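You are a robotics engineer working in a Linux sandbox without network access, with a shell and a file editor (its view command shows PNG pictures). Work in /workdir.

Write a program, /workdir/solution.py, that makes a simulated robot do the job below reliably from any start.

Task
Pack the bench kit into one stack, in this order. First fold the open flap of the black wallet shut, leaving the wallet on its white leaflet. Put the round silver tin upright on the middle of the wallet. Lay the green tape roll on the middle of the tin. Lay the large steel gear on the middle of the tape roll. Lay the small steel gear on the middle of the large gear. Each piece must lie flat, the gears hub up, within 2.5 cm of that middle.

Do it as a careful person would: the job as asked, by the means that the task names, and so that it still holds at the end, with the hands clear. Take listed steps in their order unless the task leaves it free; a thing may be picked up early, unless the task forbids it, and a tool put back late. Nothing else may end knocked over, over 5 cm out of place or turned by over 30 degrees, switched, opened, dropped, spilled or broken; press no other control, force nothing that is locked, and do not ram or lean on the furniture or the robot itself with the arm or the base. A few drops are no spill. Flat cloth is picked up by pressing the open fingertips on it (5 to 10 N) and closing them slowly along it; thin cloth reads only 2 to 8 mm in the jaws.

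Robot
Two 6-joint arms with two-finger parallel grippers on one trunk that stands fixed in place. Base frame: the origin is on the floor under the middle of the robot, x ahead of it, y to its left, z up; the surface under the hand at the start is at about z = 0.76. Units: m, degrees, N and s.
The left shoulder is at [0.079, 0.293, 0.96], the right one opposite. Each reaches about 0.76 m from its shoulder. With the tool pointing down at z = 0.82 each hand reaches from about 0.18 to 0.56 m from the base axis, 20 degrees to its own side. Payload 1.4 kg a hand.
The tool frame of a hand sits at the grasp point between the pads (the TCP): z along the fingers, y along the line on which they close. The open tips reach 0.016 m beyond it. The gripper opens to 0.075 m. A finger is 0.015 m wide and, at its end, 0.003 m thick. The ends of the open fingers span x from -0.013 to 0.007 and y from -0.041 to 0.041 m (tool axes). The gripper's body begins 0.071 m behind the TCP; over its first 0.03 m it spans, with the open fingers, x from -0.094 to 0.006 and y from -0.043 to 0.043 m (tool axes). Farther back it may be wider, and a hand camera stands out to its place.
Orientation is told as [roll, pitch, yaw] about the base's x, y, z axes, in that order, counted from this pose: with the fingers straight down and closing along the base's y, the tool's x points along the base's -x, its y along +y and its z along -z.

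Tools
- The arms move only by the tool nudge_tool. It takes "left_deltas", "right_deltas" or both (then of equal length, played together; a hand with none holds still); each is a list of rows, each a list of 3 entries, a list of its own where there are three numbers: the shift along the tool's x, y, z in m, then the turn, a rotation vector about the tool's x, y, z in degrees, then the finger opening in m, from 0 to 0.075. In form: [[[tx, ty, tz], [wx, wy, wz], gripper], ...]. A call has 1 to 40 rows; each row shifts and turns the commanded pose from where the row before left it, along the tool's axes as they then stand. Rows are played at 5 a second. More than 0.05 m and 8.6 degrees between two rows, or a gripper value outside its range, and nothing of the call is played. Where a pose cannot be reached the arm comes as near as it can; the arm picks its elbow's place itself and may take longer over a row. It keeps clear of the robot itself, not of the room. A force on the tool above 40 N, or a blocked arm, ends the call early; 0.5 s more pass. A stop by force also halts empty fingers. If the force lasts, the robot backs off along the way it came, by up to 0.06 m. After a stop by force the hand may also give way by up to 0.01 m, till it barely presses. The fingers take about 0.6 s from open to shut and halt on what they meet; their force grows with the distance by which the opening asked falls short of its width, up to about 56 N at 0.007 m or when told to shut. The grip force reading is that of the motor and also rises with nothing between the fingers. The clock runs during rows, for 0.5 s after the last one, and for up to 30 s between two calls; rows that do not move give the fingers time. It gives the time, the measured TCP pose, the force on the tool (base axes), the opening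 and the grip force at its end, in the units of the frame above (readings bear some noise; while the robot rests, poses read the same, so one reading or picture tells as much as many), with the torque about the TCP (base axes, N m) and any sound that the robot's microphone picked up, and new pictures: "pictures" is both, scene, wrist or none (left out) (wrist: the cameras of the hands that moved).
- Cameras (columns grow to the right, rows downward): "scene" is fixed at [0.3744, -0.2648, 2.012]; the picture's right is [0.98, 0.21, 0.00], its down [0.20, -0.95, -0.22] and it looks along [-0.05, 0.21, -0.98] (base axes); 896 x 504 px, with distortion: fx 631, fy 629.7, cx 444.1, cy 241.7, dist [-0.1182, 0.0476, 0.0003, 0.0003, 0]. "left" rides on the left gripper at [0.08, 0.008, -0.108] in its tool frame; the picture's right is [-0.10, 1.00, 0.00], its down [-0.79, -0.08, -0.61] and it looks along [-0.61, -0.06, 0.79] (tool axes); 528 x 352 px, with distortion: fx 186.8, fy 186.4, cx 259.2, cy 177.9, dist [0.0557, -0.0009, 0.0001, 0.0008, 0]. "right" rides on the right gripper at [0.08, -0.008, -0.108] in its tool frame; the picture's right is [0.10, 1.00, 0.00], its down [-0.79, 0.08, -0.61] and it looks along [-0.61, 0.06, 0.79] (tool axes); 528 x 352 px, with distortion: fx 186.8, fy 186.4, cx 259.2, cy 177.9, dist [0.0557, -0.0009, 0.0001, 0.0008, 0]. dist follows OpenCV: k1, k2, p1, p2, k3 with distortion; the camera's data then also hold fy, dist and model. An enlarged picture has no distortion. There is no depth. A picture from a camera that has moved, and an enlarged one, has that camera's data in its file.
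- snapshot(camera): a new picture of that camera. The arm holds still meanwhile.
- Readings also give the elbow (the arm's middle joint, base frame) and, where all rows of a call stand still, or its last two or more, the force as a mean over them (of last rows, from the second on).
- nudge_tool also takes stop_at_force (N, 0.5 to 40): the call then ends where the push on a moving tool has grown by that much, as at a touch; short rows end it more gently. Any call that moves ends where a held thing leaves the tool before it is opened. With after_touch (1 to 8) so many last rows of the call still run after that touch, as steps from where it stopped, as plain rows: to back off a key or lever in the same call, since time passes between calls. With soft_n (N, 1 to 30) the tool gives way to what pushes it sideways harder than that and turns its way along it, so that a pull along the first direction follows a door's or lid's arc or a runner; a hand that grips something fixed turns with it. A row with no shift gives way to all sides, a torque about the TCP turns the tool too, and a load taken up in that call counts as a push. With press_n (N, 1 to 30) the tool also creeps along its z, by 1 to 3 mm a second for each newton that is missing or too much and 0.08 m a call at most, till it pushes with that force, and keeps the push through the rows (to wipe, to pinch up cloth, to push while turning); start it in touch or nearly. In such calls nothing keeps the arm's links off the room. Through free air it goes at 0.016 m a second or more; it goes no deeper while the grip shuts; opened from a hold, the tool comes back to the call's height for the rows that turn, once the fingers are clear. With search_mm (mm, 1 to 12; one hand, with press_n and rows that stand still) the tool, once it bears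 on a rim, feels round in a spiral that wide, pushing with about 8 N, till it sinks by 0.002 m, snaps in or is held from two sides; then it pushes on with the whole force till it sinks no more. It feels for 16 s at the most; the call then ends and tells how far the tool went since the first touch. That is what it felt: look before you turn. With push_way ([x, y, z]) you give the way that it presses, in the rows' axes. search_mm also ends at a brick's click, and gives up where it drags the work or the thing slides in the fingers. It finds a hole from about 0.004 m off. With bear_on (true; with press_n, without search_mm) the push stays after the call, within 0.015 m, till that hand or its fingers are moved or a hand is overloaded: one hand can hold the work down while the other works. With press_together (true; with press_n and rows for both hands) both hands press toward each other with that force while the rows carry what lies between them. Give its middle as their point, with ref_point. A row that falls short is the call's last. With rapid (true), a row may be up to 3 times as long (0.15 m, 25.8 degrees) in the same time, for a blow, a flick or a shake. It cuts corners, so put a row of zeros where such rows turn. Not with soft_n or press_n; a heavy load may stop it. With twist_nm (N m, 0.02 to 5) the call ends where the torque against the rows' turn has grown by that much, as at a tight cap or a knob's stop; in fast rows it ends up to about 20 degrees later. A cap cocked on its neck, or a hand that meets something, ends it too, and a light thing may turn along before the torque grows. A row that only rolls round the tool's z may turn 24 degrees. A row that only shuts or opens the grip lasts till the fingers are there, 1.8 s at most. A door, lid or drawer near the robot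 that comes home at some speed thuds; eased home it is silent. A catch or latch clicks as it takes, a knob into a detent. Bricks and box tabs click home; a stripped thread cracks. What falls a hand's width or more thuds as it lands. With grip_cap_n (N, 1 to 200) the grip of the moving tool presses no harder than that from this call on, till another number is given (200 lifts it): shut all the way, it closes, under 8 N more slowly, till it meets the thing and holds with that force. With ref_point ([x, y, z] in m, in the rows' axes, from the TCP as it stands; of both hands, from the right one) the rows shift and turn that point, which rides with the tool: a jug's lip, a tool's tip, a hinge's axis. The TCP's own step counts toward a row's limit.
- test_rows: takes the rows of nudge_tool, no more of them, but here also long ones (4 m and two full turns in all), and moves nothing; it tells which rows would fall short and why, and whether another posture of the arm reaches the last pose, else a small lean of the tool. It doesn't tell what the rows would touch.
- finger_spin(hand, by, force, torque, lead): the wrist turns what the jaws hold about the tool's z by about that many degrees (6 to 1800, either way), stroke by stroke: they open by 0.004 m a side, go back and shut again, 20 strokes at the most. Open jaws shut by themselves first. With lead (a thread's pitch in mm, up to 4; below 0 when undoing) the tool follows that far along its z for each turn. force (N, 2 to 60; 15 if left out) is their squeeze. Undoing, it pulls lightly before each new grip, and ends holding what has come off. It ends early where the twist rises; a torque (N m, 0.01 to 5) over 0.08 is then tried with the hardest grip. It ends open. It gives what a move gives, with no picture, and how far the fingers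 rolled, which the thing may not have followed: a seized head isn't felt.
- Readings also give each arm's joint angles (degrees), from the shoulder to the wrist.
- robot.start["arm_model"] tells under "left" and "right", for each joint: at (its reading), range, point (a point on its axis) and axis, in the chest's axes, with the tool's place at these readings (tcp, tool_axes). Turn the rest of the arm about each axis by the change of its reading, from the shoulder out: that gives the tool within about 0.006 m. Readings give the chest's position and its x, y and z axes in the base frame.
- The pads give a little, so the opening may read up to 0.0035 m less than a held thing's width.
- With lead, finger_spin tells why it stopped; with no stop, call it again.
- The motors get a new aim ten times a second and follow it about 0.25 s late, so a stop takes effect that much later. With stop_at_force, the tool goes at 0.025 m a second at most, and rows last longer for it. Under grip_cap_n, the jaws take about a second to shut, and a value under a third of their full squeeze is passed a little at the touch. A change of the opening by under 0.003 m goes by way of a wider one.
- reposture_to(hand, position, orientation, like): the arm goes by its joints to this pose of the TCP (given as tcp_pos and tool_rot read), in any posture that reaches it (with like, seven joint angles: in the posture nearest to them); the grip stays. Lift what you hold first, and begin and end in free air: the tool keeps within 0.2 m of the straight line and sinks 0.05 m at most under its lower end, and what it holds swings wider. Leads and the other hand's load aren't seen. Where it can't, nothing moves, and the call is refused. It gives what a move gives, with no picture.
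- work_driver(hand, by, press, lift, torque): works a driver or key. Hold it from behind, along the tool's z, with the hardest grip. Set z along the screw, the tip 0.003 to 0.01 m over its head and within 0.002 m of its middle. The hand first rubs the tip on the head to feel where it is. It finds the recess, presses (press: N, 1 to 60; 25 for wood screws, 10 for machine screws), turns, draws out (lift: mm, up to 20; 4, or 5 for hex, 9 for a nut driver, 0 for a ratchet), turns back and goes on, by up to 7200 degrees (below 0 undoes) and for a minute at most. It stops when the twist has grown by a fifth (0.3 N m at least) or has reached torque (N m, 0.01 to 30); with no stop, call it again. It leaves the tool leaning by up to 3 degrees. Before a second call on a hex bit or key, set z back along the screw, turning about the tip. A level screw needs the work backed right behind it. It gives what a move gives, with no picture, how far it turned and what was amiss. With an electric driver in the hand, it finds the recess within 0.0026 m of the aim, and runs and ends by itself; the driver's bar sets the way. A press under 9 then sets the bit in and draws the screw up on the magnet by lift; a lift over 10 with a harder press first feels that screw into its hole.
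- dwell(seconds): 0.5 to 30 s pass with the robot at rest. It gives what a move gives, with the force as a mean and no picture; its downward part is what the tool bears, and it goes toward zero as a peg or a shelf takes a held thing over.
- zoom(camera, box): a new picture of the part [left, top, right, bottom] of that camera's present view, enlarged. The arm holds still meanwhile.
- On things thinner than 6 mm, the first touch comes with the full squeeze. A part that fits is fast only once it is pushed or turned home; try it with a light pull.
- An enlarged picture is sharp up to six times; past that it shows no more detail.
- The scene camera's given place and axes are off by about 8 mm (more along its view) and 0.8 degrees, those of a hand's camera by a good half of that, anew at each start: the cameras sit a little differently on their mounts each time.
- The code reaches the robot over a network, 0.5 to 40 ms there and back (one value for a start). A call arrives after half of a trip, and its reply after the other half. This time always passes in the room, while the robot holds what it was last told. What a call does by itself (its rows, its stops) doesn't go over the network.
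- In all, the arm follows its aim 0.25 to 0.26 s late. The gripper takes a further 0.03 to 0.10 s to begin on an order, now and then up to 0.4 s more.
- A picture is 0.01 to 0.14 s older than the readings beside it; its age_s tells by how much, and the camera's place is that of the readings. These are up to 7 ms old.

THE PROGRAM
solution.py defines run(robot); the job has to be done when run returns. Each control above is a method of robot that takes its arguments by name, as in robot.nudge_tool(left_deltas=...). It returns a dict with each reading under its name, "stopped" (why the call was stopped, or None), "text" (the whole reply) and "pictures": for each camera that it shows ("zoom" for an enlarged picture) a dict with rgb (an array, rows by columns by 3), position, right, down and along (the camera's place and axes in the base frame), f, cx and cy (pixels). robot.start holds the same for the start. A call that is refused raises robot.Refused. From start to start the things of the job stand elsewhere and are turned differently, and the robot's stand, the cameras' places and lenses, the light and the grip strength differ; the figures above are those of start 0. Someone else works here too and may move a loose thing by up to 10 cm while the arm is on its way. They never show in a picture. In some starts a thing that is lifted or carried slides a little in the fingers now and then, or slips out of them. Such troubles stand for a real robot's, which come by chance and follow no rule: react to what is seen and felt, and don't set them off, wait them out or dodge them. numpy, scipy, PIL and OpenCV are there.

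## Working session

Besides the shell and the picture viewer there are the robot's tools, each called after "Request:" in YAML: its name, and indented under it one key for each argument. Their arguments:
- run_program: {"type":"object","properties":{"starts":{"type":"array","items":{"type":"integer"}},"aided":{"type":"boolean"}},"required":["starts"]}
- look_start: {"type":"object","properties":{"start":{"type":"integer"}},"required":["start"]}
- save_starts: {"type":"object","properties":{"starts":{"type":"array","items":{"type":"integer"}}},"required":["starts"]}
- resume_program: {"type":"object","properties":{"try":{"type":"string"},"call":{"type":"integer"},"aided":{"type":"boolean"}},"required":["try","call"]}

Start 0 reads:
time: 0.0
left_tcp_pos: [0.3552, 0.1727, 0.945]
left_tool_rot: [0.3, -0.3, -0.2]
left_force: [0.5, 0.0, 0.6]
left_moment: [0.01, 0.01, 0.01]
left_gripper_width: 0.075
left_gripper_force: 0.1
left_joint angles: [20.7, 20.0, 0.0, 88.9, 70.9, 90.3, 20.5]
left_elbow: [0.1629, 0.2611, 1.2081]
right_tcp_pos: [0.3587, -0.1624, 0.9443]
right_tool_rot: [0.3, 0.0, 0.1]
right_force: [-0.6, -0.9, -0.4]
right_moment: [-0.01, 0.0, 0.02]
right_gripper_width: 0.075
right_gripper_force: 0.2
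right_joint angles: [21.7, 21.7, 0.0, 86.7, 71.5, 89.7, 21.6]
right_elbow: [0.1688, -0.2558, 1.205]
chest position: [-0.0001, 0.0001, 0.96]
chest axes: [[1.0, -0.0002, 0.0], [0.0002, 1.0, 0.0], [0.0, 0.0, 1.0]]
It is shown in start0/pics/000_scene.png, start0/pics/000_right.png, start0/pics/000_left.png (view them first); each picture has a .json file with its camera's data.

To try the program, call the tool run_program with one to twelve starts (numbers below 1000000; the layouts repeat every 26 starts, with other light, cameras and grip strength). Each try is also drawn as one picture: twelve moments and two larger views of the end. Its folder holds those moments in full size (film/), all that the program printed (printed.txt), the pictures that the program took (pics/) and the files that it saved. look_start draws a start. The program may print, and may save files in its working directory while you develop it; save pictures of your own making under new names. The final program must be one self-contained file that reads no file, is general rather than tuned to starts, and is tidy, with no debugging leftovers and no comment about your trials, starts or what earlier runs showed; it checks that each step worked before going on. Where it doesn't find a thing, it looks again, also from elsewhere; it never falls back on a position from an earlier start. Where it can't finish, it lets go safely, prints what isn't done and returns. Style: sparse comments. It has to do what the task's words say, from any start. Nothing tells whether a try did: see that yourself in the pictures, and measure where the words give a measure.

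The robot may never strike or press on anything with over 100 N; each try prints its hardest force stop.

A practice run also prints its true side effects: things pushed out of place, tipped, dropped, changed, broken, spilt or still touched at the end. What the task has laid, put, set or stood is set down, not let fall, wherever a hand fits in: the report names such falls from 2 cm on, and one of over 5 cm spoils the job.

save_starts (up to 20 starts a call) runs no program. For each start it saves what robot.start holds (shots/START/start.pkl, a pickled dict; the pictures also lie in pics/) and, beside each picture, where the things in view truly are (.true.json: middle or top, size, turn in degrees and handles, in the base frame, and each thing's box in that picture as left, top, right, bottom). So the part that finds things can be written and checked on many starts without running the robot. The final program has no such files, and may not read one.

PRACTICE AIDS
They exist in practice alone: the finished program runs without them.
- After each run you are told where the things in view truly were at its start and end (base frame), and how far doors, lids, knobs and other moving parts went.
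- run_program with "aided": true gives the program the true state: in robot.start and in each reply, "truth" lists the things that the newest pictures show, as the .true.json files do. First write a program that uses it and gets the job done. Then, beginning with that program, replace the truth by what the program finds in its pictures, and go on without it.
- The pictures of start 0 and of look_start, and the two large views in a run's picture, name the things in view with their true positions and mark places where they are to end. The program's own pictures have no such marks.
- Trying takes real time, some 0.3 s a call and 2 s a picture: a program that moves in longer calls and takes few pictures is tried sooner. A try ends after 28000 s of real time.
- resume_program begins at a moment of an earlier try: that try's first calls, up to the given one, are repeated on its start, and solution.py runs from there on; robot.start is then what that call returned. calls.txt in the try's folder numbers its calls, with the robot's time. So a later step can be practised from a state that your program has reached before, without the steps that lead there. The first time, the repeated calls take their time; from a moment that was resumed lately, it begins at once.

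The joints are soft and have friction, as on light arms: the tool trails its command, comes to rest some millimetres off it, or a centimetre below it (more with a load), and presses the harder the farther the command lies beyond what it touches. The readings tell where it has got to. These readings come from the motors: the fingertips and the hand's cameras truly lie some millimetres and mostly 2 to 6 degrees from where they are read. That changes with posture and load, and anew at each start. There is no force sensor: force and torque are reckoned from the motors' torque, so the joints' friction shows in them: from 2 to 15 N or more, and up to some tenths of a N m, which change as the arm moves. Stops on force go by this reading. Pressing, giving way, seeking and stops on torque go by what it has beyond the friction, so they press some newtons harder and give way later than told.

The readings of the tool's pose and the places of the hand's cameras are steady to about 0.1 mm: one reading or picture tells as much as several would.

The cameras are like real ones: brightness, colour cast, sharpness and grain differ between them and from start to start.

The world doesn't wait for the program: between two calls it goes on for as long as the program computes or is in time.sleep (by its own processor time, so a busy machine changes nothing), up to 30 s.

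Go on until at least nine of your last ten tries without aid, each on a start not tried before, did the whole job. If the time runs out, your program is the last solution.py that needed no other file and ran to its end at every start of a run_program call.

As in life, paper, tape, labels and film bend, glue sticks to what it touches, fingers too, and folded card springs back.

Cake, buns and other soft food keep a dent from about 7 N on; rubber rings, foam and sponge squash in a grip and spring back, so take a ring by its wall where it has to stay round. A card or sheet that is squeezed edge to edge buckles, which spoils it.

```bash
cd /workdir; ls -laR . | head -50; cat start0/pics/*.json; nproc; free -g; python3 -c "import numpy, scipy, cv2, PIL; print(numpy.__version__, scipy.__version__, cv2.__version__, PIL.__version__)"; python3 --version; pip list 2>/dev/null
```

```text
.:
total 16
drwxr-xr-x  4 agent agent 4096 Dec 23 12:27 .
drwxr-xr-x 22 root  root  4096 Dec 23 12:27 ..
drwxr-xr-x  2 agent agent 4096 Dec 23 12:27 pics
drwxr-xr-x  3 agent agent 4096 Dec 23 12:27 start0

./pics:
total 8
drwxr-xr-x 2 agent agent 4096 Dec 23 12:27 .
drwxr-xr-x 4 agent agent 4096 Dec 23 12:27 ..

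./start0:
total 12
drwxr-xr-x 3 agent agent 4096 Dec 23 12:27 .
drwxr-xr-x 4 agent agent 4096 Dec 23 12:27 ..
drwxr-xr-x 2 agent agent 4096 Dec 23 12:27 pics

./start0/pics:
total 1304
drwxr-xr-x 2 agent agent   4096 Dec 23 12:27 .
drwxr-xr-x 3 agent agent   4096 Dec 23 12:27 ..
-rw-r--r-- 1 agent agent    277 Jan  1  1970 000_left.json
-rw-r--r-- 1 agent agent 254439 Jan  1  1970 000_left.png
-rw-r--r-- 1 agent agent    274 Jan  1  1970 000_right.json
-rw-r--r-- 1 agent agent 281846 Jan  1  1970 000_right.png
-rw-r--r-- 1 agent agent    275 Jan  1  1970 000_scene.json
-rw-r--r-- 1 agent agent 771116 Jan  1  1970 000_scene.png
{"position": [0.2755, 0.1813, 1.0521], "right": [0.1012, 0.9949, 0.0065], "down": [0.7828, -0.0836, 0.6167], "along": [0.6141, -0.0574, -0.7872], "f": 186.8, "cx": 259.2, "cy": 177.9, "fy": 186.4, "dist": [0.0557, -0.0009, 0.0001, 0.0008, 0], "model": "radial", "age_s": 0.099}{"position": [0.2792, -0.1711, 1.052], "right": [-0.099, 0.995, 0.0075], "down": [0.7866, 0.0737, 0.6131], "along": [0.6095, 0.0666, -0.7899], "f": 186.8, "cx": 259.2, "cy": 177.9, "fy": 186.4, "dist": [0.0557, -0.0009, 0.0001, 0.0008, 0], "model": "radial", "age_s": 0.106}{"position": [0.3744, -0.2648, 2.012], "right": [0.9778, 0.2095, 0.0], "down": [0.2045, -0.9542, -0.2184], "along": [-0.0458, 0.2135, -0.9759], "f": 631.0, "cx": 444.1, "cy": 241.7, "fy": 629.7, "dist": [-0.1182, 0.0476, 0.0003, 0.0003, 0], "model": "radial", "age_s": 0.082}2
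               total        used        free      shared  buff/cache   available
Mem:               3           0           3           0           0           3
Swap:              0           0           0
2.3.5 1.16.1 4.12.0 12.3.0
Python 3.13.15
```

View /workdir/start0/pics/000_scene.png

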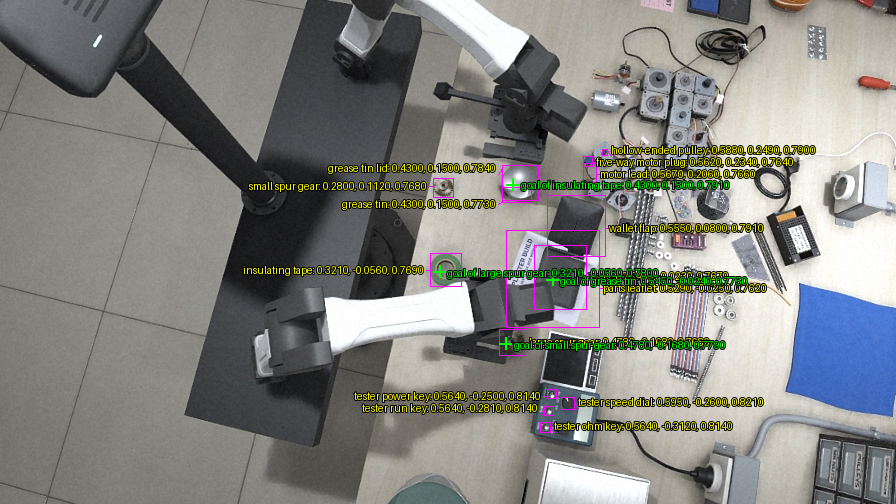

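View /workdir/start0/pics/000_right.png

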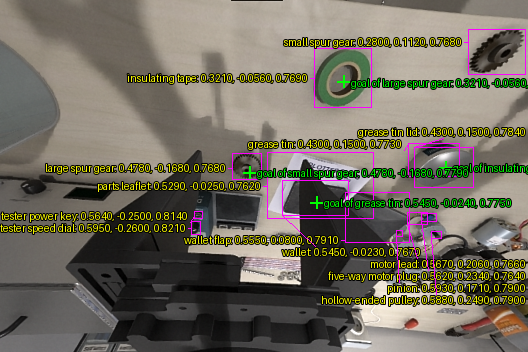

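View /workdir/start0/pics/000_left.png

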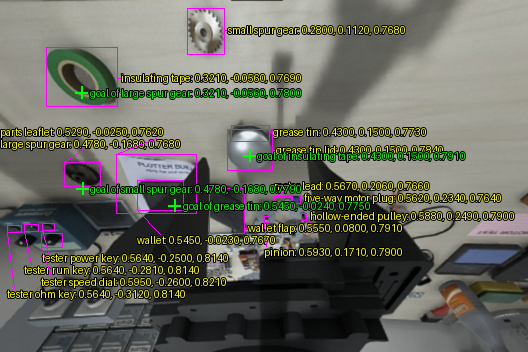

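Request:
save_starts:
  starts: [0,1,2,3,4,5,6,7,8,9,10,11,12,13,14,15,16,17,18,19]

```text
shots/0: start.pkl, pics/000_scene.true.json, pics/000_right.true.json, pics/000_left.true.json
shots/1: start.pkl, pics/000_scene.true.json, pics/000_right.true.json, pics/000_left.true.json
shots/2: start.pkl, pics/000_scene.true.json, pics/000_right.true.json, pics/000_left.true.json
shots/3: start.pkl, pics/000_scene.true.json, pics/000_right.true.json, pics/000_left.true.json
shots/4: start.pkl, pics/000_scene.true.json, pics/000_right.true.json, pics/000_left.true.json
shots/5: start.pkl, pics/000_scene.true.json, pics/000_right.true.json, pics/000_left.true.json
shots/6: start.pkl, pics/000_scene.true.json, pics/000_right.true.json, pics/000_left.true.json
shots/7: start.pkl, pics/000_scene.true.json, pics/000_right.true.json, pics/000_left.true.json
shots/8: start.pkl, pics/000_scene.true.json, pics/000_right.true.json, pics/000_left.true.json
shots/9: start.pkl, pics/000_scene.true.json, pics/000_right.true.json, pics/000_left.true.json
shots/10: start.pkl, pics/000_scene.true.json, pics/000_right.true.json, pics/000_left.true.json
shots/11: start.pkl, pics/000_scene.true.json, pics/000_right.true.json, pics/000_left.true.json
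shots/12: start.pkl, pics/000_scene.true.json, pics/000_right.true.json, pics/000_left.true.json
shots/13: start.pkl, pics/000_scene.true.json, pics/000_right.true.json, pics/000_left.true.json
shots/14: start.pkl, pics/000_scene.true.json, pics/000_right.true.json, pics/000_left.true.json
shots/15: start.pkl, pics/000_scene.true.json, pics/000_right.true.json, pics/000_left.true.json
shots/16: start.pkl, pics/000_scene.true.json, pics/000_right.true.json, pics/000_left.true.json
shots/17: start.pkl, pics/000_scene.true.json, pics/000_right.true.json, pics/000_left.true.json
shots/18: start.pkl, pics/000_scene.true.json, pics/000_right.true.json, pics/000_left.true.json
shots/19: start.pkl, pics/000_scene.true.json, pics/000_right.true.json, pics/000_left.true.json
```

```bash
cd /workdir; ls shots/0 shots/0/pics; cat shots/0/pics/000_scene.true.json; echo; python3 -c "
import pickle
d=pickle.load(open('shots/0/start.pkl','rb'))
for k,v in d.items():
    if k=='pictures':
        for c,p in v.items():
            print(c,{a:(b if a!='rgb' else b.shape) for a,b in p.items()})
    else: print(k,repr(v))
"
```

```text
shots/0:
pics
start.pkl

shots/0/pics:
000_left.json
000_left.png
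000_left.true.json
000_right.json
000_right.png
000_right.true.json
000_scene.json
000_scene.png
000_scene.true.json
{"time_s": 0.0, "things": [{"name": "wallet flap", "centre": [0.555, 0.08, 0.791], "moves": "turns", "axis": [-1.0, 0.09, 0.0], "pivot": [0.55, 0.03, 0.77], "now": 149.8, "shut_open": [0.0, 175.0], "box": [547, 195, 605, 256]}, {"name": "grease tin", "centre": [0.43, 0.15, 0.773], "size": [0.069, 0.069, 0.026], "yaw": -90.0, "tilt": 0, "foot_top_z": [0.76, 0.786], "box": [502, 187, 531, 202]}, {"name": "wallet", "centre": [0.545, -0.023, 0.767], "size": [0.11, 0.088, 0.009], "yaw": 85.0, "tilt": 2, "foot_top_z": [0.761, 0.774], "box": [534, 245, 586, 309]}, {"name": "insulating tape", "centre": [0.321, -0.056, 0.769], "size": [0.062, 0.062, 0.019], "yaw": 116.0, "tilt": 0, "foot_top_z": [0.76, 0.779], "box": [430, 253, 461, 286]}, {"name": "grease tin lid", "centre": [0.43, 0.15, 0.784], "size": [0.072, 0.072, 0.008], "yaw": -90.0, "tilt": 0, "foot_top_z": [0.78, 0.788], "box": [502, 165, 538, 200]}, {"name": "large spur gear", "centre": [0.478, -0.168, 0.768], "size": [0.052, 0.052, 0.016], "yaw": -59.0, "tilt": 0, "foot_top_z": [0.76, 0.776], "box": [499, 329, 525, 355]}, {"name": "small spur gear", "centre": [0.28, 0.112, 0.768], "size": [0.04, 0.04, 0.016], "yaw": -52.0, "tilt": 0, "foot_top_z": [0.76, 0.776], "box": [433, 178, 453, 197]}, {"name": "tester power key", "centre": [0.564, -0.25, 0.814], "handles": [[0.564, -0.25, 0.815]], "moves": "slides", "axis": [0.0, 0.0, -1.0], "now": -0.0, "shut_open": [0.0, 0.002], "box": [547, 389, 556, 398]}, {"name": "tester run key", "centre": [0.564, -0.281, 0.814], "handles": [[0.564, -0.281, 0.815]], "moves": "slides", "axis": [0.0, 0.0, -1.0], "now": -0.0, "shut_open": [0.0, 0.002], "box": [544, 406, 553, 415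]}, {"name": "motor lead", "centre": [0.567, 0.206, 0.766], "corners": [[0.582, 0.192, 0.773], [0.56, 0.226, 0.764], [0.559, 0.223, 0.764], [0.575, 0.192, 0.77]], "top_z": 0.773, "box": [583, 163, 596, 182]}, {"name": "five-way motor plug", "centre": [0.562, 0.234, 0.764], "size": [0.014, 0.008, 0.015], "yaw": -13.0, "tilt": 90, "foot_top_z": [0.76, 0.768], "box": [583, 156, 592, 166]}, {"name": "tester speed dial", "centre": [0.595, -0.26, 0.821], "handles": [[0.595, -0.26, 0.821]], "moves": "turns", "axis": [0.0, 0.0, 1.0], "pivot": [0.595, -0.26, 0.812], "now": 0.0, "shut_open": [0.0, 120.0], "box": [561, 397, 574, 409]}, {"name": "pinion", "centre": [0.593, 0.171, 0.79], "moves": "turns", "axis": [0.0, 0.0, 1.0], "pivot": [0.593, 0.171, 0.783], "now": -0.0, "shut_open": [0.0, 360.0]}, {"name": "tester ohm key", "centre": [0.564, -0.312, 0.814], "handles": [[0.564, -0.312, 0.815]], "moves": "slides", "axis": [0.0, 0.0, -1.0], "now": -0.0, "shut_open": [0.0, 0.002], "box": [540, 422, 550, 432]}, {"name": "parts leaflet", "centre": [0.529, -0.025, 0.762], "corners": [[0.617, 0.032, 0.765], [0.464, 0.057, 0.77], [0.439, -0.087, 0.76], [0.593, -0.113, 0.76]], "top_z": 0.778, "own_corners": [[0.593, -0.113, 0.76], [0.596, -0.102, 0.761], [0.443, -0.077, 0.763], [0.439, -0.087, 0.76]], "lies_open": 0.52, "box": [506, 230, 599, 327]}, {"name": "hollow-ended pulley", "centre": [0.588, 0.249, 0.79], "moves": "turns", "axis": [0.0, 0.0, 1.0], "pivot": [0.588, 0.249, 0.781], "now": 0.0, "shut_open": [0.0, 360.0], "box": [602, 149, 607, 155]}]}
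stopped None
text 'time: 0.0\nleft_tcp_pos: [0.3552, 0.1727, 0.945]\nleft_tool_rot: [0.3, -0.3, -0.2]\nleft_force: [0.5, 0.0, 0.6]\nleft_moment: [0.01, 0.01, 0.01]\nleft_gripper_width: 0.075\nleft_gripper_force: 0.1\nleft_joint angles: [20.7, 20.0, 0.0, 88.9, 70.9, 90.3, 20.5]\nleft_elbow: [0.1629, 0.2611, 1.2081]\nright_tcp_pos: [0.3587, -0.1624, 0.9443]\nright_tool_rot: [0.3, 0.0, 0.1]\nright_force: [-0.6, -0.9, -0.4]\nright_moment: [-0.01, 0.0, 0.02]\nright_gripper_width: 0.075\nright_gripper_force: 0.2\nright_joint angles: [21.7, 21.7, 0.0, 86.7, 71.5, 89.7, 21.6]\nright_elbow: [0.1688, -0.2558, 1.205]\nchest position: [-0.0001, 0.0001, 0.96]\nchest axes: [[1.0, -0.0002, 0.0], [0.0002, 1.0, 0.0], [0.0, 0.0, 1.0]]'
time 0.0
left_tcp_pos [0.3552, 0.1727, 0.945]
left_tool_rot [0.3, -0.3, -0.2]
left_force [0.5, 0.0, 0.6]
left_moment [0.01, 0.01, 0.01]
left_gripper_width 0.075
left_gripper_force 0.1
left_joint angles [20.7, 20.0, 0.0, 88.9, 70.9, 90.3, 20.5]
left_elbow [0.1629, 0.2611, 1.2081]
right_tcp_pos [0.3587, -0.1624, 0.9443]
right_tool_rot [0.3, 0.0, 0.1]
right_force [-0.6, -0.9, -0.4]
right_moment [-0.01, 0.0, 0.02]
right_gripper_width 0.075
right_gripper_force 0.2
right_joint angles [21.7, 21.7, 0.0, 86.7, 71.5, 89.7, 21.6]
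right_elbow [0.1688, -0.2558, 1.205]
chest position [-0.0001, 0.0001, 0.96]
chest axes [[1.0, -0.0002, 0.0], [0.0002, 1.0, 0.0], [0.0, 0.0, 1.0]]
scene {'position': array([ 0.3744, -0.2648,  2.012 ]), 'right': array([0.9778, 0.2095, 0.    ]), 'down': array([ 0.2045, -0.9542, -0.2184]), 'along': array([-0.0458,  0.2135, -0.9759]), 'f': 631.0, 'cx': 444.1, 'cy': 241.7, 'fy': 629.7, 'dist': array([-0.1182,  0.0476,  0.0003,  0.0003,  0.    ]), 'model': 'radial', 'age_s': 0.082, 'rgb': (504, 896, 3)}
right {'position': array([ 0.2792, -0.1711,  1.052 ]), 'right': array([-0.099 ,  0.995 ,  0.0075]), 'down': array([0.7866, 0.0737, 0.6131]), 'along': array([ 0.6095,  0.0666, -0.7899]), 'f': 186.8, 'cx': 259.2, 'cy': 177.9, 'fy': 186.4, 'dist': array([ 0.0557, -0.0009,  0.0001,  0.0008,  0.    ]), 'model': 'radial', 'age_s': 0.106, 'rgb': (352, 528, 3)}
left {'position': array([0.2755, 0.1813, 1.0521]), 'right': array([0.1012, 0.9949, 0.0065]), 'down': array([ 0.7828, -0.0836,  0.6167]), 'along': array([ 0.6141, -0.0574, -0.7872]), 'f': 186.8, 'cx': 259.2, 'cy': 177.9, 'fy': 186.4, 'dist': array([ 0.0557, -0.0009,  0.0001,  0.0008,  0.    ]), 'model': 'radial', 'age_s': 0.099, 'rgb': (352, 528, 3)}
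arm_model {'left': {'at': [20.72, 20.0, 0.0, 88.88, 70.95, 90.33, 20.53], 'range': [[-148.0, 173.0], [-88.0, 118.0], [0.0, 0.0], [2.0, 175.0], [-88.0, 88.0], [2.0, 178.0], [-118.0, 118.0]], 'point': [[0.06, 0.3, -0.0409], [0.0787, 0.2929, 0.0], [0.0787, 0.2929, 0.0], [0.1632, 0.261, 0.2481], [0.3982, 0.1721, 0.2255], [0.4353, 0.1581, 0.1517], [0.3985, 0.1722, 0.1162]], 'axis': [[0.0, 0.0, -1.0], [0.3537, 0.9353, 0.0], [0.0, 0.0, 0.0], [0.3537, 0.9353, 0.0], [0.3537, 0.9353, 0.0], [0.9353, -0.3537, 0.0029], [-0.0048, -0.0044, 1.0]], 'slides': [False, False, False, False, False, False, False], 'tcp': [0.3552, 0.1729, -0.015], 'tool_axes': [[-1.0, 0.0033, -0.0048], [0.0032, 1.0, 0.0044], [0.0048, 0.0044, -1.0]]}, 'right': {'at': [21.75, 21.73, 0.0, 86.67, 71.51, 89.67, 21.63], 'range': [[-148.0, 173.0], [-88.0, 118.0], [0.0, 0.0], [2.0, 175.0], [-88.0, 88.0], [2.0, 178.0], [-118.0, 118.0]], 'point': [[0.06, -0.3, -0.0409], [0.0786, -0.2926, 0.0], [0.0786, -0.2926, 0.0], [0.1694, -0.2563, 0.2452], [0.4029, -0.1632, 0.2248], [0.4397, -0.1485, 0.1509], [0.403, -0.163, 0.1155]], 'axis': [[0.0, 0.0, 1.0], [-0.3705, 0.9288, 0.0], [0.0, 0.0, 0.0], [-0.3705, 0.9288, 0.0], [-0.3705, 0.9288, 0.0], [-0.9288, -0.3705, -0.0014], [-0.0008, 0.0058, -1.0]], 'slides': [False, False, False, False, False, False, False], 'tcp': [0.3589, -0.1623, -0.0155], 'tool_axes': [[-1.0, -0.0021, 0.0008], [-0.0021, 1.0, 0.0058], [-0.0008, 0.0058, -1.0]]}}
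```

View /workdir/shots/0/pics/000_scene.png

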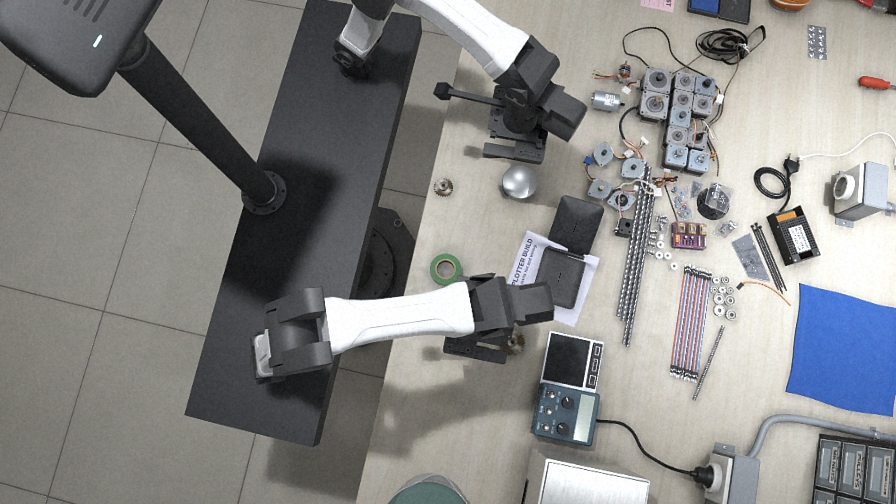

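```bash
cd /workdir; cat > summ.py <<'EOF'
import json,pickle,sys,glob,os
import numpy as np
for s in sorted(int(os.path.basename(p)) for p in glob.glob('shots/*')):
    T={}
    for c in ['scene','left','right']:
        for t in json.load(open(f'shots/{s}/pics/000_{c}.true.json'))['things']:
            T.setdefault(t['name'],t)
    d=pickle.load(open(f'shots/{s}/start.pkl','rb'))
    print(s, 'cam',d['pictures']['scene']['position'],d['pictures']['scene']['along'],d['pictures']['scene']['f'], 'L',d['left_tcp_pos'],'R',d['right_tcp_pos'], d['chest position'])
    for n in ['wallet','wallet flap','grease tin','grease tin lid','insulating tape','large spur gear','small spur gear','parts leaflet']:
        t=T.get(n)
        if t is None: print('   ',n,'None'); continue
        print('   ',n,{k:v for k,v in t.items() if k in('centre','size','yaw','tilt','axis','pivot','now','foot_top_z','top_z')})
EOF
python3 summ.py | head -130
python3 -c "
from PIL import Image
ims=[Image.open(f'shots/{i}/pics/000_scene.png') for i in range(1,10)]
W=Image.new('RGB',(896*2,504*2))
for k in range(4): W.paste(ims[k],((k%2)*896,(k//2)*504))
W.save('m1.png')
for k in range(4): W.paste(ims[4+k],((k%2)*896,(k//2)*504))
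W.save('m2.png')
"
```

```text
0 cam [ 0.3744 -0.2648  2.012 ] [-0.0458  0.2135 -0.9759] 631.0 L [0.3552, 0.1727, 0.945] R [0.3587, -0.1624, 0.9443] [-0.0001, 0.0001, 0.96]
    wallet {'centre': [0.545, -0.023, 0.767], 'size': [0.11, 0.088, 0.009], 'yaw': 85.0, 'tilt': 2, 'foot_top_z': [0.761, 0.774]}
    wallet flap {'centre': [0.555, 0.08, 0.791], 'axis': [-1.0, 0.09, 0.0], 'pivot': [0.55, 0.03, 0.77], 'now': 149.8}
    grease tin {'centre': [0.43, 0.15, 0.773], 'size': [0.069, 0.069, 0.026], 'yaw': -90.0, 'tilt': 0, 'foot_top_z': [0.76, 0.786]}
    grease tin lid {'centre': [0.43, 0.15, 0.784], 'size': [0.072, 0.072, 0.008], 'yaw': -90.0, 'tilt': 0, 'foot_top_z': [0.78, 0.788]}
    insulating tape {'centre': [0.321, -0.056, 0.769], 'size': [0.062, 0.062, 0.019], 'yaw': 116.0, 'tilt': 0, 'foot_top_z': [0.76, 0.779]}
    large spur gear {'centre': [0.478, -0.168, 0.768], 'size': [0.052, 0.052, 0.016], 'yaw': -59.0, 'tilt': 0, 'foot_top_z': [0.76, 0.776]}
    small spur gear {'centre': [0.28, 0.112, 0.768], 'size': [0.04, 0.04, 0.016], 'yaw': -52.0, 'tilt': 0, 'foot_top_z': [0.76, 0.776]}
    parts leaflet {'centre': [0.529, -0.025, 0.762], 'top_z': 0.778}
1 cam [ 0.6681 -0.3376  1.7509] [-0.2412  0.3467 -0.9064] 560.2 L [0.3587, 0.1626, 0.9452] R [0.3259, -0.5234, 0.9454] [0.0, 0.0, 0.96]
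    wallet {'centre': [0.659, 0.015, 0.767], 'size': [0.11, 0.088, 0.009], 'yaw': -82.0, 'tilt': 2, 'foot_top_z': [0.76, 0.774]}
    wallet flap {'centre': [0.674, -0.088, 0.791], 'axis': [0.99, 0.14, 0.0], 'pivot': [0.667, -0.038, 0.77], 'now': 150.3}
    grease tin {'centre': [0.53, 0.15, 0.773], 'size': [0.069, 0.069, 0.026], 'yaw': -90.0, 'tilt': 0, 'foot_top_z': [0.76, 0.786]}
    grease tin lid {'centre': [0.53, 0.15, 0.784], 'size': [0.072, 0.072, 0.008], 'yaw': -90.0, 'tilt': 0, 'foot_top_z': [0.78, 0.788]}
    insulating tape {'centre': [0.453, -0.033, 0.769], 'size': [0.062, 0.062, 0.019], 'yaw': 153.0, 'tilt': 0, 'foot_top_z': [0.76, 0.779]}
    large spur gear {'centre': [0.569, -0.21, 0.768], 'size': [0.052, 0.052, 0.016], 'yaw': -129.0, 'tilt': 0, 'foot_top_z': [0.76, 0.776]}
    small spur gear {'centre': [0.451, 0.182, 0.768], 'size': [0.04, 0.04, 0.016], 'yaw': 157.0, 'tilt': 0, 'foot_top_z': [0.76, 0.776]}
    parts leaflet {'centre': [0.674, 0.02, 0.762], 'top_z': 0.778}
2 cam [ 0.15   -0.3941  1.6915] [ 0.2     0.4656 -0.8621] 631.0 L [0.3023, 0.1391, 0.9892] R [0.2588, -0.4677, 0.9848] [-0.0001, 0.0001, 0.9599]
    wallet {'centre': [0.51, -0.012, 0.767], 'size': [0.11, 0.088, 0.009], 'yaw': -59.0, 'tilt': 2, 'foot_top_z': [0.761, 0.774]}
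    wallet flap {'centre': [0.564, -0.1, 0.792], 'axis': [0.85, 0.52, 0.0], 'pivot': [0.538, -0.058, 0.77], 'now': 149.2}
    grease tin {'centre': [0.43, 0.15, 0.773], 'size': [0.069, 0.069, 0.026], 'yaw': -90.0, 'tilt': 0, 'foot_top_z': [0.76, 0.786]}
    grease tin lid {'centre': [0.43, 0.15, 0.784], 'size': [0.072, 0.072, 0.008], 'yaw': -90.0, 'tilt': 0, 'foot_top_z': [0.78, 0.788]}
    insulating tape {'centre': [0.321, -0.054, 0.769], 'size': [0.062, 0.062, 0.019], 'yaw': -143.0, 'tilt': 0, 'foot_top_z': [0.76, 0.779]}
    large spur gear {'centre': [0.392, -0.149, 0.768], 'size': [0.052, 0.052, 0.016], 'yaw': 180.0, 'tilt': 0, 'foot_top_z': [0.76, 0.776]}
    small spur gear {'centre': [0.328, 0.146, 0.768], 'size': [0.04, 0.04, 0.016], 'yaw': -103.0, 'tilt': 0, 'foot_top_z': [0.76, 0.776]}
    parts leaflet {'centre': [0.521, -0.002, 0.762], 'top_z': 0.778}
3 cam [ 0.6252 -0.2197  1.6607] [-0.2071  0.2308 -0.9507] 530.4 L [0.3138, 0.1106, 0.9678] R [0.2829, -0.1759, 1.0223] [0.0001, -0.0, 0.9602]
    wallet {'centre': [0.605, -0.036, 0.767], 'size': [0.11, 0.088, 0.009], 'yaw': -78.0, 'tilt': 2, 'foot_top_z': [0.761, 0.774]}
    wallet flap {'centre': [0.626, -0.137, 0.792], 'axis': [0.98, 0.21, 0.0], 'pivot': [0.616, -0.089, 0.77], 'now': 149.6}
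    grease tin {'centre': [0.48, 0.15, 0.773], 'size': [0.069, 0.069, 0.026], 'yaw': -90.0, 'tilt': 0, 'foot_top_z': [0.76, 0.786]}
    grease tin lid {'centre': [0.48, 0.15, 0.784], 'size': [0.072, 0.072, 0.008], 'yaw': -90.0, 'tilt': 0, 'foot_top_z': [0.78, 0.788]}
    insulating tape {'centre': [0.401, -0.175, 0.769], 'size': [0.062, 0.062, 0.019], 'yaw': -116.0, 'tilt': 0, 'foot_top_z': [0.76, 0.779]}
    large spur gear {'centre': [0.538, -0.272, 0.768], 'size': [0.052, 0.052, 0.016], 'yaw': -172.0, 'tilt': 0, 'foot_top_z': [0.76, 0.776]}
    small spur gear {'centre': [0.455, 0.016, 0.768], 'size': [0.04, 0.04, 0.016], 'yaw': -171.0, 'tilt': 0, 'foot_top_z': [0.76, 0.776]}
    parts leaflet {'centre': [0.619, -0.03, 0.762], 'top_z': 0.778}
4 cam [ 0.7395 -0.219   1.9745] [-0.3462  0.1068 -0.9321] 631.0 L [0.2722, 0.03, 0.9452] R [0.3223, -0.2249, 0.944] [-0.0001, 0.0002, 0.9599]
    wallet {'centre': [0.434, -0.106, 0.767], 'size': [0.11, 0.088, 0.009], 'yaw': 144.0, 'tilt': 2, 'foot_top_z': [0.761, 0.774]}
    wallet flap {'centre': [0.35, -0.045, 0.791], 'axis': [-0.59, -0.81, 0.0], 'pivot': [0.391, -0.074, 0.77], 'now': 149.6}
    grease tin {'centre': [0.48, 0.1, 0.773], 'size': [0.069, 0.069, 0.026], 'yaw': -90.0, 'tilt': 0, 'foot_top_z': [0.76, 0.786]}
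    grease tin lid {'centre': [0.48, 0.1, 0.784], 'size': [0.072, 0.072, 0.008], 'yaw': -90.0, 'tilt': 0, 'foot_top_z': [0.78, 0.788]}
    insulating tape {'centre': [0.409, -0.352, 0.769], 'size': [0.062, 0.062, 0.019], 'yaw': 40.0, 'tilt': 0, 'foot_top_z': [0.76, 0.779]}
    large spur gear {'centre': [0.546, -0.258, 0.768], 'size': [0.052, 0.052, 0.016], 'yaw': -49.0, 'tilt': 0, 'foot_top_z': [0.76, 0.776]}
    small spur gear {'centre': [0.345, 0.041, 0.768], 'size': [0.04, 0.04, 0.016], 'yaw': 30.0, 'tilt': 0, 'foot_top_z': [0.76, 0.776]}
    parts leaflet {'centre': [0.427, -0.12, 0.762], 'top_z': 0.778}
5 cam [0.3751 0.0414 1.6701] [ 0.0435 -0.1457 -0.9884] 631.0 L [0.3191, 0.0938, 0.9452] R [0.2964, -0.1531, 0.9909] [0.0002, 0.0001, 0.96]
    wallet {'centre': [0.585, -0.079, 0.767], 'size': [0.11, 0.088, 0.009], 'yaw': -23.0, 'tilt': 2, 'foot_top_z': [0.76, 0.774]}
    wallet flap {'centre': [0.68, -0.12, 0.791], 'axis': [0.39, 0.92, 0.0], 'pivot': [0.634, -0.1, 0.77], 'now': 149.8}
    grease tin {'centre': [0.53, 0.1, 0.773], 'size': [0.069, 0.069, 0.026], 'yaw': -90.0, 'tilt': 0, 'foot_top_z': [0.76, 0.786]}
    grease tin lid {'centre': [0.53, 0.1, 0.784], 'size': [0.072, 0.072, 0.008], 'yaw': -90.0, 'tilt': 0, 'foot_top_z': [0.78, 0.788]}
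    insulating tape {'centre': [0.455, -0.083, 0.769], 'size': [0.062, 0.062, 0.019], 'yaw': -106.0, 'tilt': 0, 'foot_top_z': [0.76, 0.779]}
    large spur gear {'centre': [0.506, -0.228, 0.768], 'size': [0.052, 0.052, 0.016], 'yaw': -84.0, 'tilt': 0, 'foot_top_z': [0.76, 0.776]}
    small spur gear {'centre': [0.377, -0.011, 0.768], 'size': [0.04, 0.04, 0.016], 'yaw': 161.0, 'tilt': 0, 'foot_top_z': [0.76, 0.776]}
    parts leaflet {'centre': [0.588, -0.064, 0.762], 'top_z': 0.778}
6 cam [0.3558 0.1998 1.7168] [ 0.075   0.0926 -0.9929] 388.9 L [0.1566, 0.5446, 0.9729] R [0.2711, 0.0117, 0.9445] [0.0001, -0.0001, 0.9601]
    wallet {'centre': [0.437, 0.444, 0.767], 'size': [0.11, 0.088, 0.009], 'yaw': 69.0, 'tilt': 2, 'foot_top_z': [0.761, 0.774]}
    wallet flap {'centre': [0.475, 0.541, 0.791], 'axis': [-0.93, 0.37, 0.0], 'pivot': [0.457, 0.494, 0.77], 'now': 150.0}
    grease tin {'centre': [0.269, 0.481, 0.773], 'size': [0.069, 0.069, 0.026], 'yaw': -45.0, 'tilt': 0, 'foot_top_z': [0.76, 0.786]}
    grease tin lid {'centre': [0.269, 0.481, 0.784], 'size': [0.072, 0.072, 0.008], 'yaw': -45.0, 'tilt': 0, 'foot_top_z': [0.78, 0.788]}
    insulating tape {'centre': [0.574, 0.136, 0.769], 'size': [0.062, 0.062, 0.019], 'yaw': 38.0, 'tilt': 0, 'foot_top_z': [0.76, 0.779]}
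    large spur gear {'centre': [0.488, 0.167, 0.768], 'size': [0.052, 0.052, 0.016], 'yaw': 68.0, 'tilt': 0, 'foot_top_z': [0.76, 0.776]}
    small spur gear {'centre': [0.305, 0.249, 0.768], 'size': [0.04, 0.04, 0.016], 'yaw': -149.0, 'tilt': 0, 'foot_top_z': [0.76, 0.776]}
    parts leaflet None
7 cam [ 0.6915 -0.1961  1.9548] [-0.2499  0.1824 -0.9509] 631.0 L [0.3633, 0.1537, 0.9451] R [0.3564, -0.167, 0.9447] [-0.0001, -0.0, 0.9601]
    wallet {'centre': [0.597, -0.027, 0.767], 'size': [0.11, 0.088, 0.009], 'yaw': 62.0, 'tilt': 2, 'foot_top_z': [0.76, 0.774]}
    wallet flap {'centre': [0.645, 0.066, 0.791], 'axis': [-0.89, 0.46, 0.0], 'pivot': [0.622, 0.021, 0.77], 'now': 150.5}
    grease tin {'centre': [0.48, 0.15, 0.773], 'size': [0.069, 0.069, 0.026], 'yaw': -90.0, 'tilt': 0, 'foot_top_z': [0.76, 0.786]}
    grease tin lid {'centre': [0.48, 0.15, 0.784], 'size': [0.072, 0.072, 0.008], 'yaw': -90.0, 'tilt': 0, 'foot_top_z': [0.78, 0.788]}
    insulating tape {'centre': [0.477, -0.109, 0.769], 'size': [0.062, 0.062, 0.019], 'yaw': -11.0, 'tilt': 0, 'foot_top_z': [0.76, 0.779]}
    large spur gear {'centre': [0.499, -0.194, 0.768], 'size': [0.052, 0.052, 0.016], 'yaw': -104.0, 'tilt': 0, 'foot_top_z': [0.76, 0.776]}
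    small spur gear {'centre': [0.457, 0.06, 0.768], 'size': [0.04, 0.04, 0.016], 'yaw': 61.0, 'tilt': 0, 'foot_top_z': [0.76, 0.776]}
    parts leaflet {'centre': [0.582, -0.022, 0.762], 'top_z': 0.778}
8 cam [0.4848 0.1081 1.977 ] [-0.1773 -0.1501 -0.9727] 631.0 L [0.2663, 0.0635, 0.9757] R [0.3153, -0.2377, 1.0197] [-0.0, 0.0001, 0.9601]
    wallet {'centre': [0.478, -0.089, 0.768], 'size': [0.11, 0.088, 0.009], 'yaw': -81.0, 'tilt': 3, 'foot_top_z': [0.76, 0.776]}
    wallet flap {'centre': [0.493, -0.191, 0.792], 'axis': [0.99, 0.15, 0.02], 'pivot': [0.486, -0.142, 0.77], 'now': 148.6}
    grease tin {'centre': [0.43, 0.15, 0.773], 'size': [0.069, 0.069, 0.026], 'yaw': -90.0, 'tilt': 0, 'foot_top_z': [0.76, 0.786]}
    grease tin lid {'centre': [0.43, 0.15, 0.784], 'size': [0.072, 0.072, 0.008], 'yaw': -90.0, 'tilt': 0, 'foot_top_z': [0.78, 0.788]}
    insulating tape {'centre': [0.362, -0.217, 0.769], 'size': [0.062, 0.062, 0.019], 'yaw': -112.0, 'tilt': 0, 'foot_top_z': [0.76, 0.779]}
    large spur gear {'centre': [0.366, -0.126, 0.768], 'size': [0.052, 0.052, 0.016], 'yaw': 54.0, 'tilt': 0, 'foot_top_z': [0.76, 0.776]}
    small spur gear {'centre': [0.351, 0.078, 0.768], 'size': [0.04, 0.04, 0.016], 'yaw': -46.0, 'tilt': 0, 'foot_top_z': [0.76, 0.776]}
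    parts leaflet {'centre': [0.493, -0.084, 0.762], 'top_z': 0.781}
9 cam [ 0.5589 -0.0486  1.6943] [-0.2222  0.0127 -0.9749] 445.7 L [0.326, 0.0654, 0.9454] R [0.3845, -0.2138, 0.9444] [-0.0, -0.0, 0.96]
    wallet {'centre': [0.627, -0.075, 0.766], 'size': [0.11, 0.088, 0.009], 'yaw': -71.0, 'tilt': 2, 'foot_top_z': [0.76, 0.772]}
    wallet flap {'centre': [0.655, -0.16, 0.813], 'axis': [0.95, 0.32, 0.03], 'pivot': [0.644, -0.127, 0.772], 'now': 125.6}
    grease tin {'centre': [0.48, 0.1, 0.773], 'size': [0.069, 0.069, 0.026], 'yaw': -90.0, 'tilt': 0, 'foot_top_z': [0.76, 0.786]}
    grease tin lid {'centre': [0.48, 0.1, 0.784], 'size': [0.072, 0.072, 0.008], 'yaw': -90.0, 'tilt': 0, 'foot_top_z': [0.78, 0.788]}
    insulating tape {'centre': [0.419, -0.073, 0.769], 'size': [0.062, 0.062, 0.019], 'yaw': 20.0, 'tilt': 0, 'foot_top_z': [0.76, 0.779]}
    large spur gear {'centre': [0.504, -0.22, 0.768], 'size': [0.052, 0.052, 0.016], 'yaw': -103.0, 'tilt': 0, 'foot_top_z': [0.76, 0.776]}
    small spur gear {'centre': [0.329, -0.01, 0.768], 'size': [0.04, 0.04, 0.016], 'yaw': -76.0, 'tilt': 0, 'foot_top_z': [0.76, 0.776]}
    parts leaflet {'centre': [0.64, -0.072, 0.763], 'top_z': 0.789}
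10 cam [0.3435 0.2891 2.0065] [-0.0206 -0.2994 -0.9539] 631.0 L [0.261, 0.0861, 0.9895] R [0.3267, -0.2187, 0.9832] [0.0002, 0.0002, 0.9599]
    wallet {'centre': [0.543, -0.04, 0.767], 'size': [0.11, 0.088, 0.009], 'yaw': -168.0, 'tilt': 2, 'foot_top_z': [0.76, 0.774]}
    wallet flap {'centre': [0.442, -0.062, 0.791], 'axis': [0.21, -0.98, 0.0], 'pivot': [0.49, -0.051, 0.77], 'now': 150.0}
    grease tin {'centre': [0.43, 0.15, 0.773], 'size': [0.069, 0.069, 0.026], 'yaw': -90.0, 'tilt': 0, 'foot_top_z': [0.76, 0.786]}
    grease tin lid {'centre': [0.43, 0.15, 0.784], 'size': [0.072, 0.072, 0.008], 'yaw': -90.0, 'tilt': 0, 'foot_top_z': [0.78, 0.788]}
    insulating tape {'centre': [0.306, -0.289, 0.769], 'size': [0.062, 0.062, 0.019], 'yaw': -149.0, 'tilt': 0, 'foot_top_z': [0.76, 0.779]}
    large spur gear {'centre': [0.445, -0.148, 0.768], 'size': [0.052, 0.052, 0.016], 'yaw': 169.0, 'tilt': 0, 'foot_top_z': [0.76, 0.776]}
    small spur gear {'centre': [0.399, 0.063, 0.768], 'size': [0.04, 0.04, 0.016], 'yaw': 25.0, 'tilt': 0, 'foot_top_z': [0.76, 0.776]}
    parts leaflet {'centre': [0.549, -0.054, 0.762], 'top_z': 0.778}
11 cam [0.4812 0.3482 1.7811] [-0.1272 -0.3619 -0.9235] 631.0 L [0.2607, 0.4609, 0.9929] R [0.3616, -0.1585, 0.9442] [-0.0001, -0.0002, 0.9601]
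    wallet {'centre': [0.535, 0.044, 0.767], 'size': [0.11, 0.088, 0.009], 'yaw': 66.0, 'tilt': 2, 'foot_top_z': [0.761, 0.774]}
    wallet flap {'centre': [0.578, 0.138, 0.792], 'axis': [-0.91, 0.41, 0.0], 'pivot': [0.557, 0.093, 0.77], 'now': 149.2}
    grease tin {'centre': [0.48, 0.2, 0.773], 'size': [0.069, 0.069, 0.026], 'yaw': -90.0, 'tilt': 0, 'foot_top_z': [0.76, 0.786]}
    grease tin lid {'centre': [0.48, 0.2, 0.784], 'size': [0.072, 0.072, 0.008], 'yaw': -90.0, 'tilt': 0, 'foot_top_z': [0.78, 0.788]}
    insulating tape {'centre': [0.397, -0.158, 0.769], 'size': [0.062, 0.062, 0.019], 'yaw': -66.0, 'tilt': 0, 'foot_top_z': [0.76, 0.779]}
    large spur gear {'centre': [0.534, -0.279, 0.768], 'size': [0.052, 0.052, 0.016], 'yaw': 7.0, 'tilt': 0, 'foot_top_z': [0.76, 0.776]}
    small spur gear {'centre': [0.349, -0.025, 0.768], 'size': [0.04, 0.04, 0.016], 'yaw': -86.0, 'tilt': 0, 'foot_top_z': [0.76, 0.776]}
    parts leaflet {'centre': [0.52, 0.048, 0.762], 'top_z': 0.778}
12 cam [0.3631 0.1322 2.0843] [-0.0193 -0.094  -0.9954] 631.0 L [0.3079, 0.1295, 1.0017] R [0.3472, -0.1889, 0.9446] [0.0001, 0.0001, 0.96]
    wallet {'centre': [0.476, 0.01, 0.767], 'size': [0.11, 0.088, 0.009], 'yaw': -43.0, 'tilt': 2, 'foot_top_z': [0.76, 0.774]}
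    wallet flap {'centre': [0.551, -0.061, 0.792], 'axis': [0.68, 0.73, 0.0], 'pivot': [0.515, -0.027, 0.77], 'now': 149.2}
    grease tin {'centre': [0.43, 0.2, 0.773], 'size': [0.069, 0.069, 0.026], 'yaw': -90.0, 'tilt': 0, 'foot_top_z': [0.76, 0.786]}
    grease tin lid {'centre': [0.43, 0.2, 0.784], 'size': [0.072, 0.072, 0.008], 'yaw': -90.0, 'tilt': 0, 'foot_top_z': [0.78, 0.788]}
    insulating tape {'centre': [0.309, -0.055, 0.769], 'size': [0.062, 0.062, 0.019], 'yaw': -5.0, 'tilt': 0, 'foot_top_z': [0.76, 0.779]}
    large spur gear {'centre': [0.49, -0.277, 0.768], 'size': [0.052, 0.052, 0.016], 'yaw': -141.0, 'tilt': 0, 'foot_top_z': [0.76, 0.776]}
    small spur gear {'centre': [0.34, 0.207, 0.768], 'size': [0.04, 0.04, 0.016], 'yaw': -162.0, 'tilt': 0, 'foot_top_z': [0.76, 0.776]}
    parts leaflet {'centre': [0.484, 0.023, 0.762], 'top_z': 0.778}
13 cam [0.6853 0.1588 1.7842] [-0.3236 -0.2249 -0.9191] 631.0 L [0.3578, 0.4766, 0.9447] R [0.313, -0.2369, 0.9722] [0.0001, -0.0001, 0.96]
    wallet {'centre': [0.549, -0.03, 0.767], 'size': [0.11, 0.088, 0.009], 'yaw': 92.0, 'tilt': 2, 'foot_top_z': [0.76, 0.774]}
    wallet flap {'centre': [0.545, 0.074, 0.791], 'axis': [-1.0, -0.04, 0.0], 'pivot': [0.547, 0.024, 0.77], 'now': 150.2}
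    grease tin {'centre': [0.43, 0.1, 0.773], 'size': [0.069, 0.069, 0.026], 'yaw': -90.0, 'tilt': 0, 'foot_top_z': [0.76, 0.786]}
    grease tin lid {'centre': [0.43, 0.1, 0.784], 'size': [0.072, 0.072, 0.008], 'yaw': -90.0, 'tilt': 0, 'foot_top_z': [0.78, 0.788]}
    insulating tape {'centre': [0.497, -0.258, 0.769], 'size': [0.062, 0.062, 0.019], 'yaw': -9.0, 'tilt': 0, 'foot_top_z': [0.76, 0.779]}
    large spur gear {'centre': [0.456, -0.368, 0.768], 'size': [0.052, 0.052, 0.016], 'yaw': -77.0, 'tilt': 0, 'foot_top_z': [0.76, 0.776]}
    small spur gear {'centre': [0.434, -0.09, 0.768], 'size': [0.04, 0.04, 0.016], 'yaw': 29.0, 'tilt': 0, 'foot_top_z': [0.76, 0.776]}
    parts leaflet None
14 cam [0.3084 0.3467 1.9717] [ 0.0591 -0.4114 -0.9095] 631.0 L [0.3267, 0.0686, 0.9458] R [0.3006, -0.2541, 0.9995] [0.0001, 0.0002, 0.96]
    wallet {'centre': [0.541, -0.092, 0.767], 'size': [0.11, 0.088, 0.009], 'yaw': 40.0, 'tilt': 2, 'foot_top_z': [0.761, 0.774]}
    wallet flap {'centre': [0.621, -0.026, 0.791], 'axis': [-0.64, 0.77, 0.0], 'pivot': [0.582, -0.058, 0.77], 'now': 149.7}
    grease tin {'centre': [0.48, 0.1, 0.773], 'size': [0.069, 0.069, 0.026], 'yaw': -90.0, 'tilt': 0, 'foot_top_z': [0.76, 0.786]}
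```

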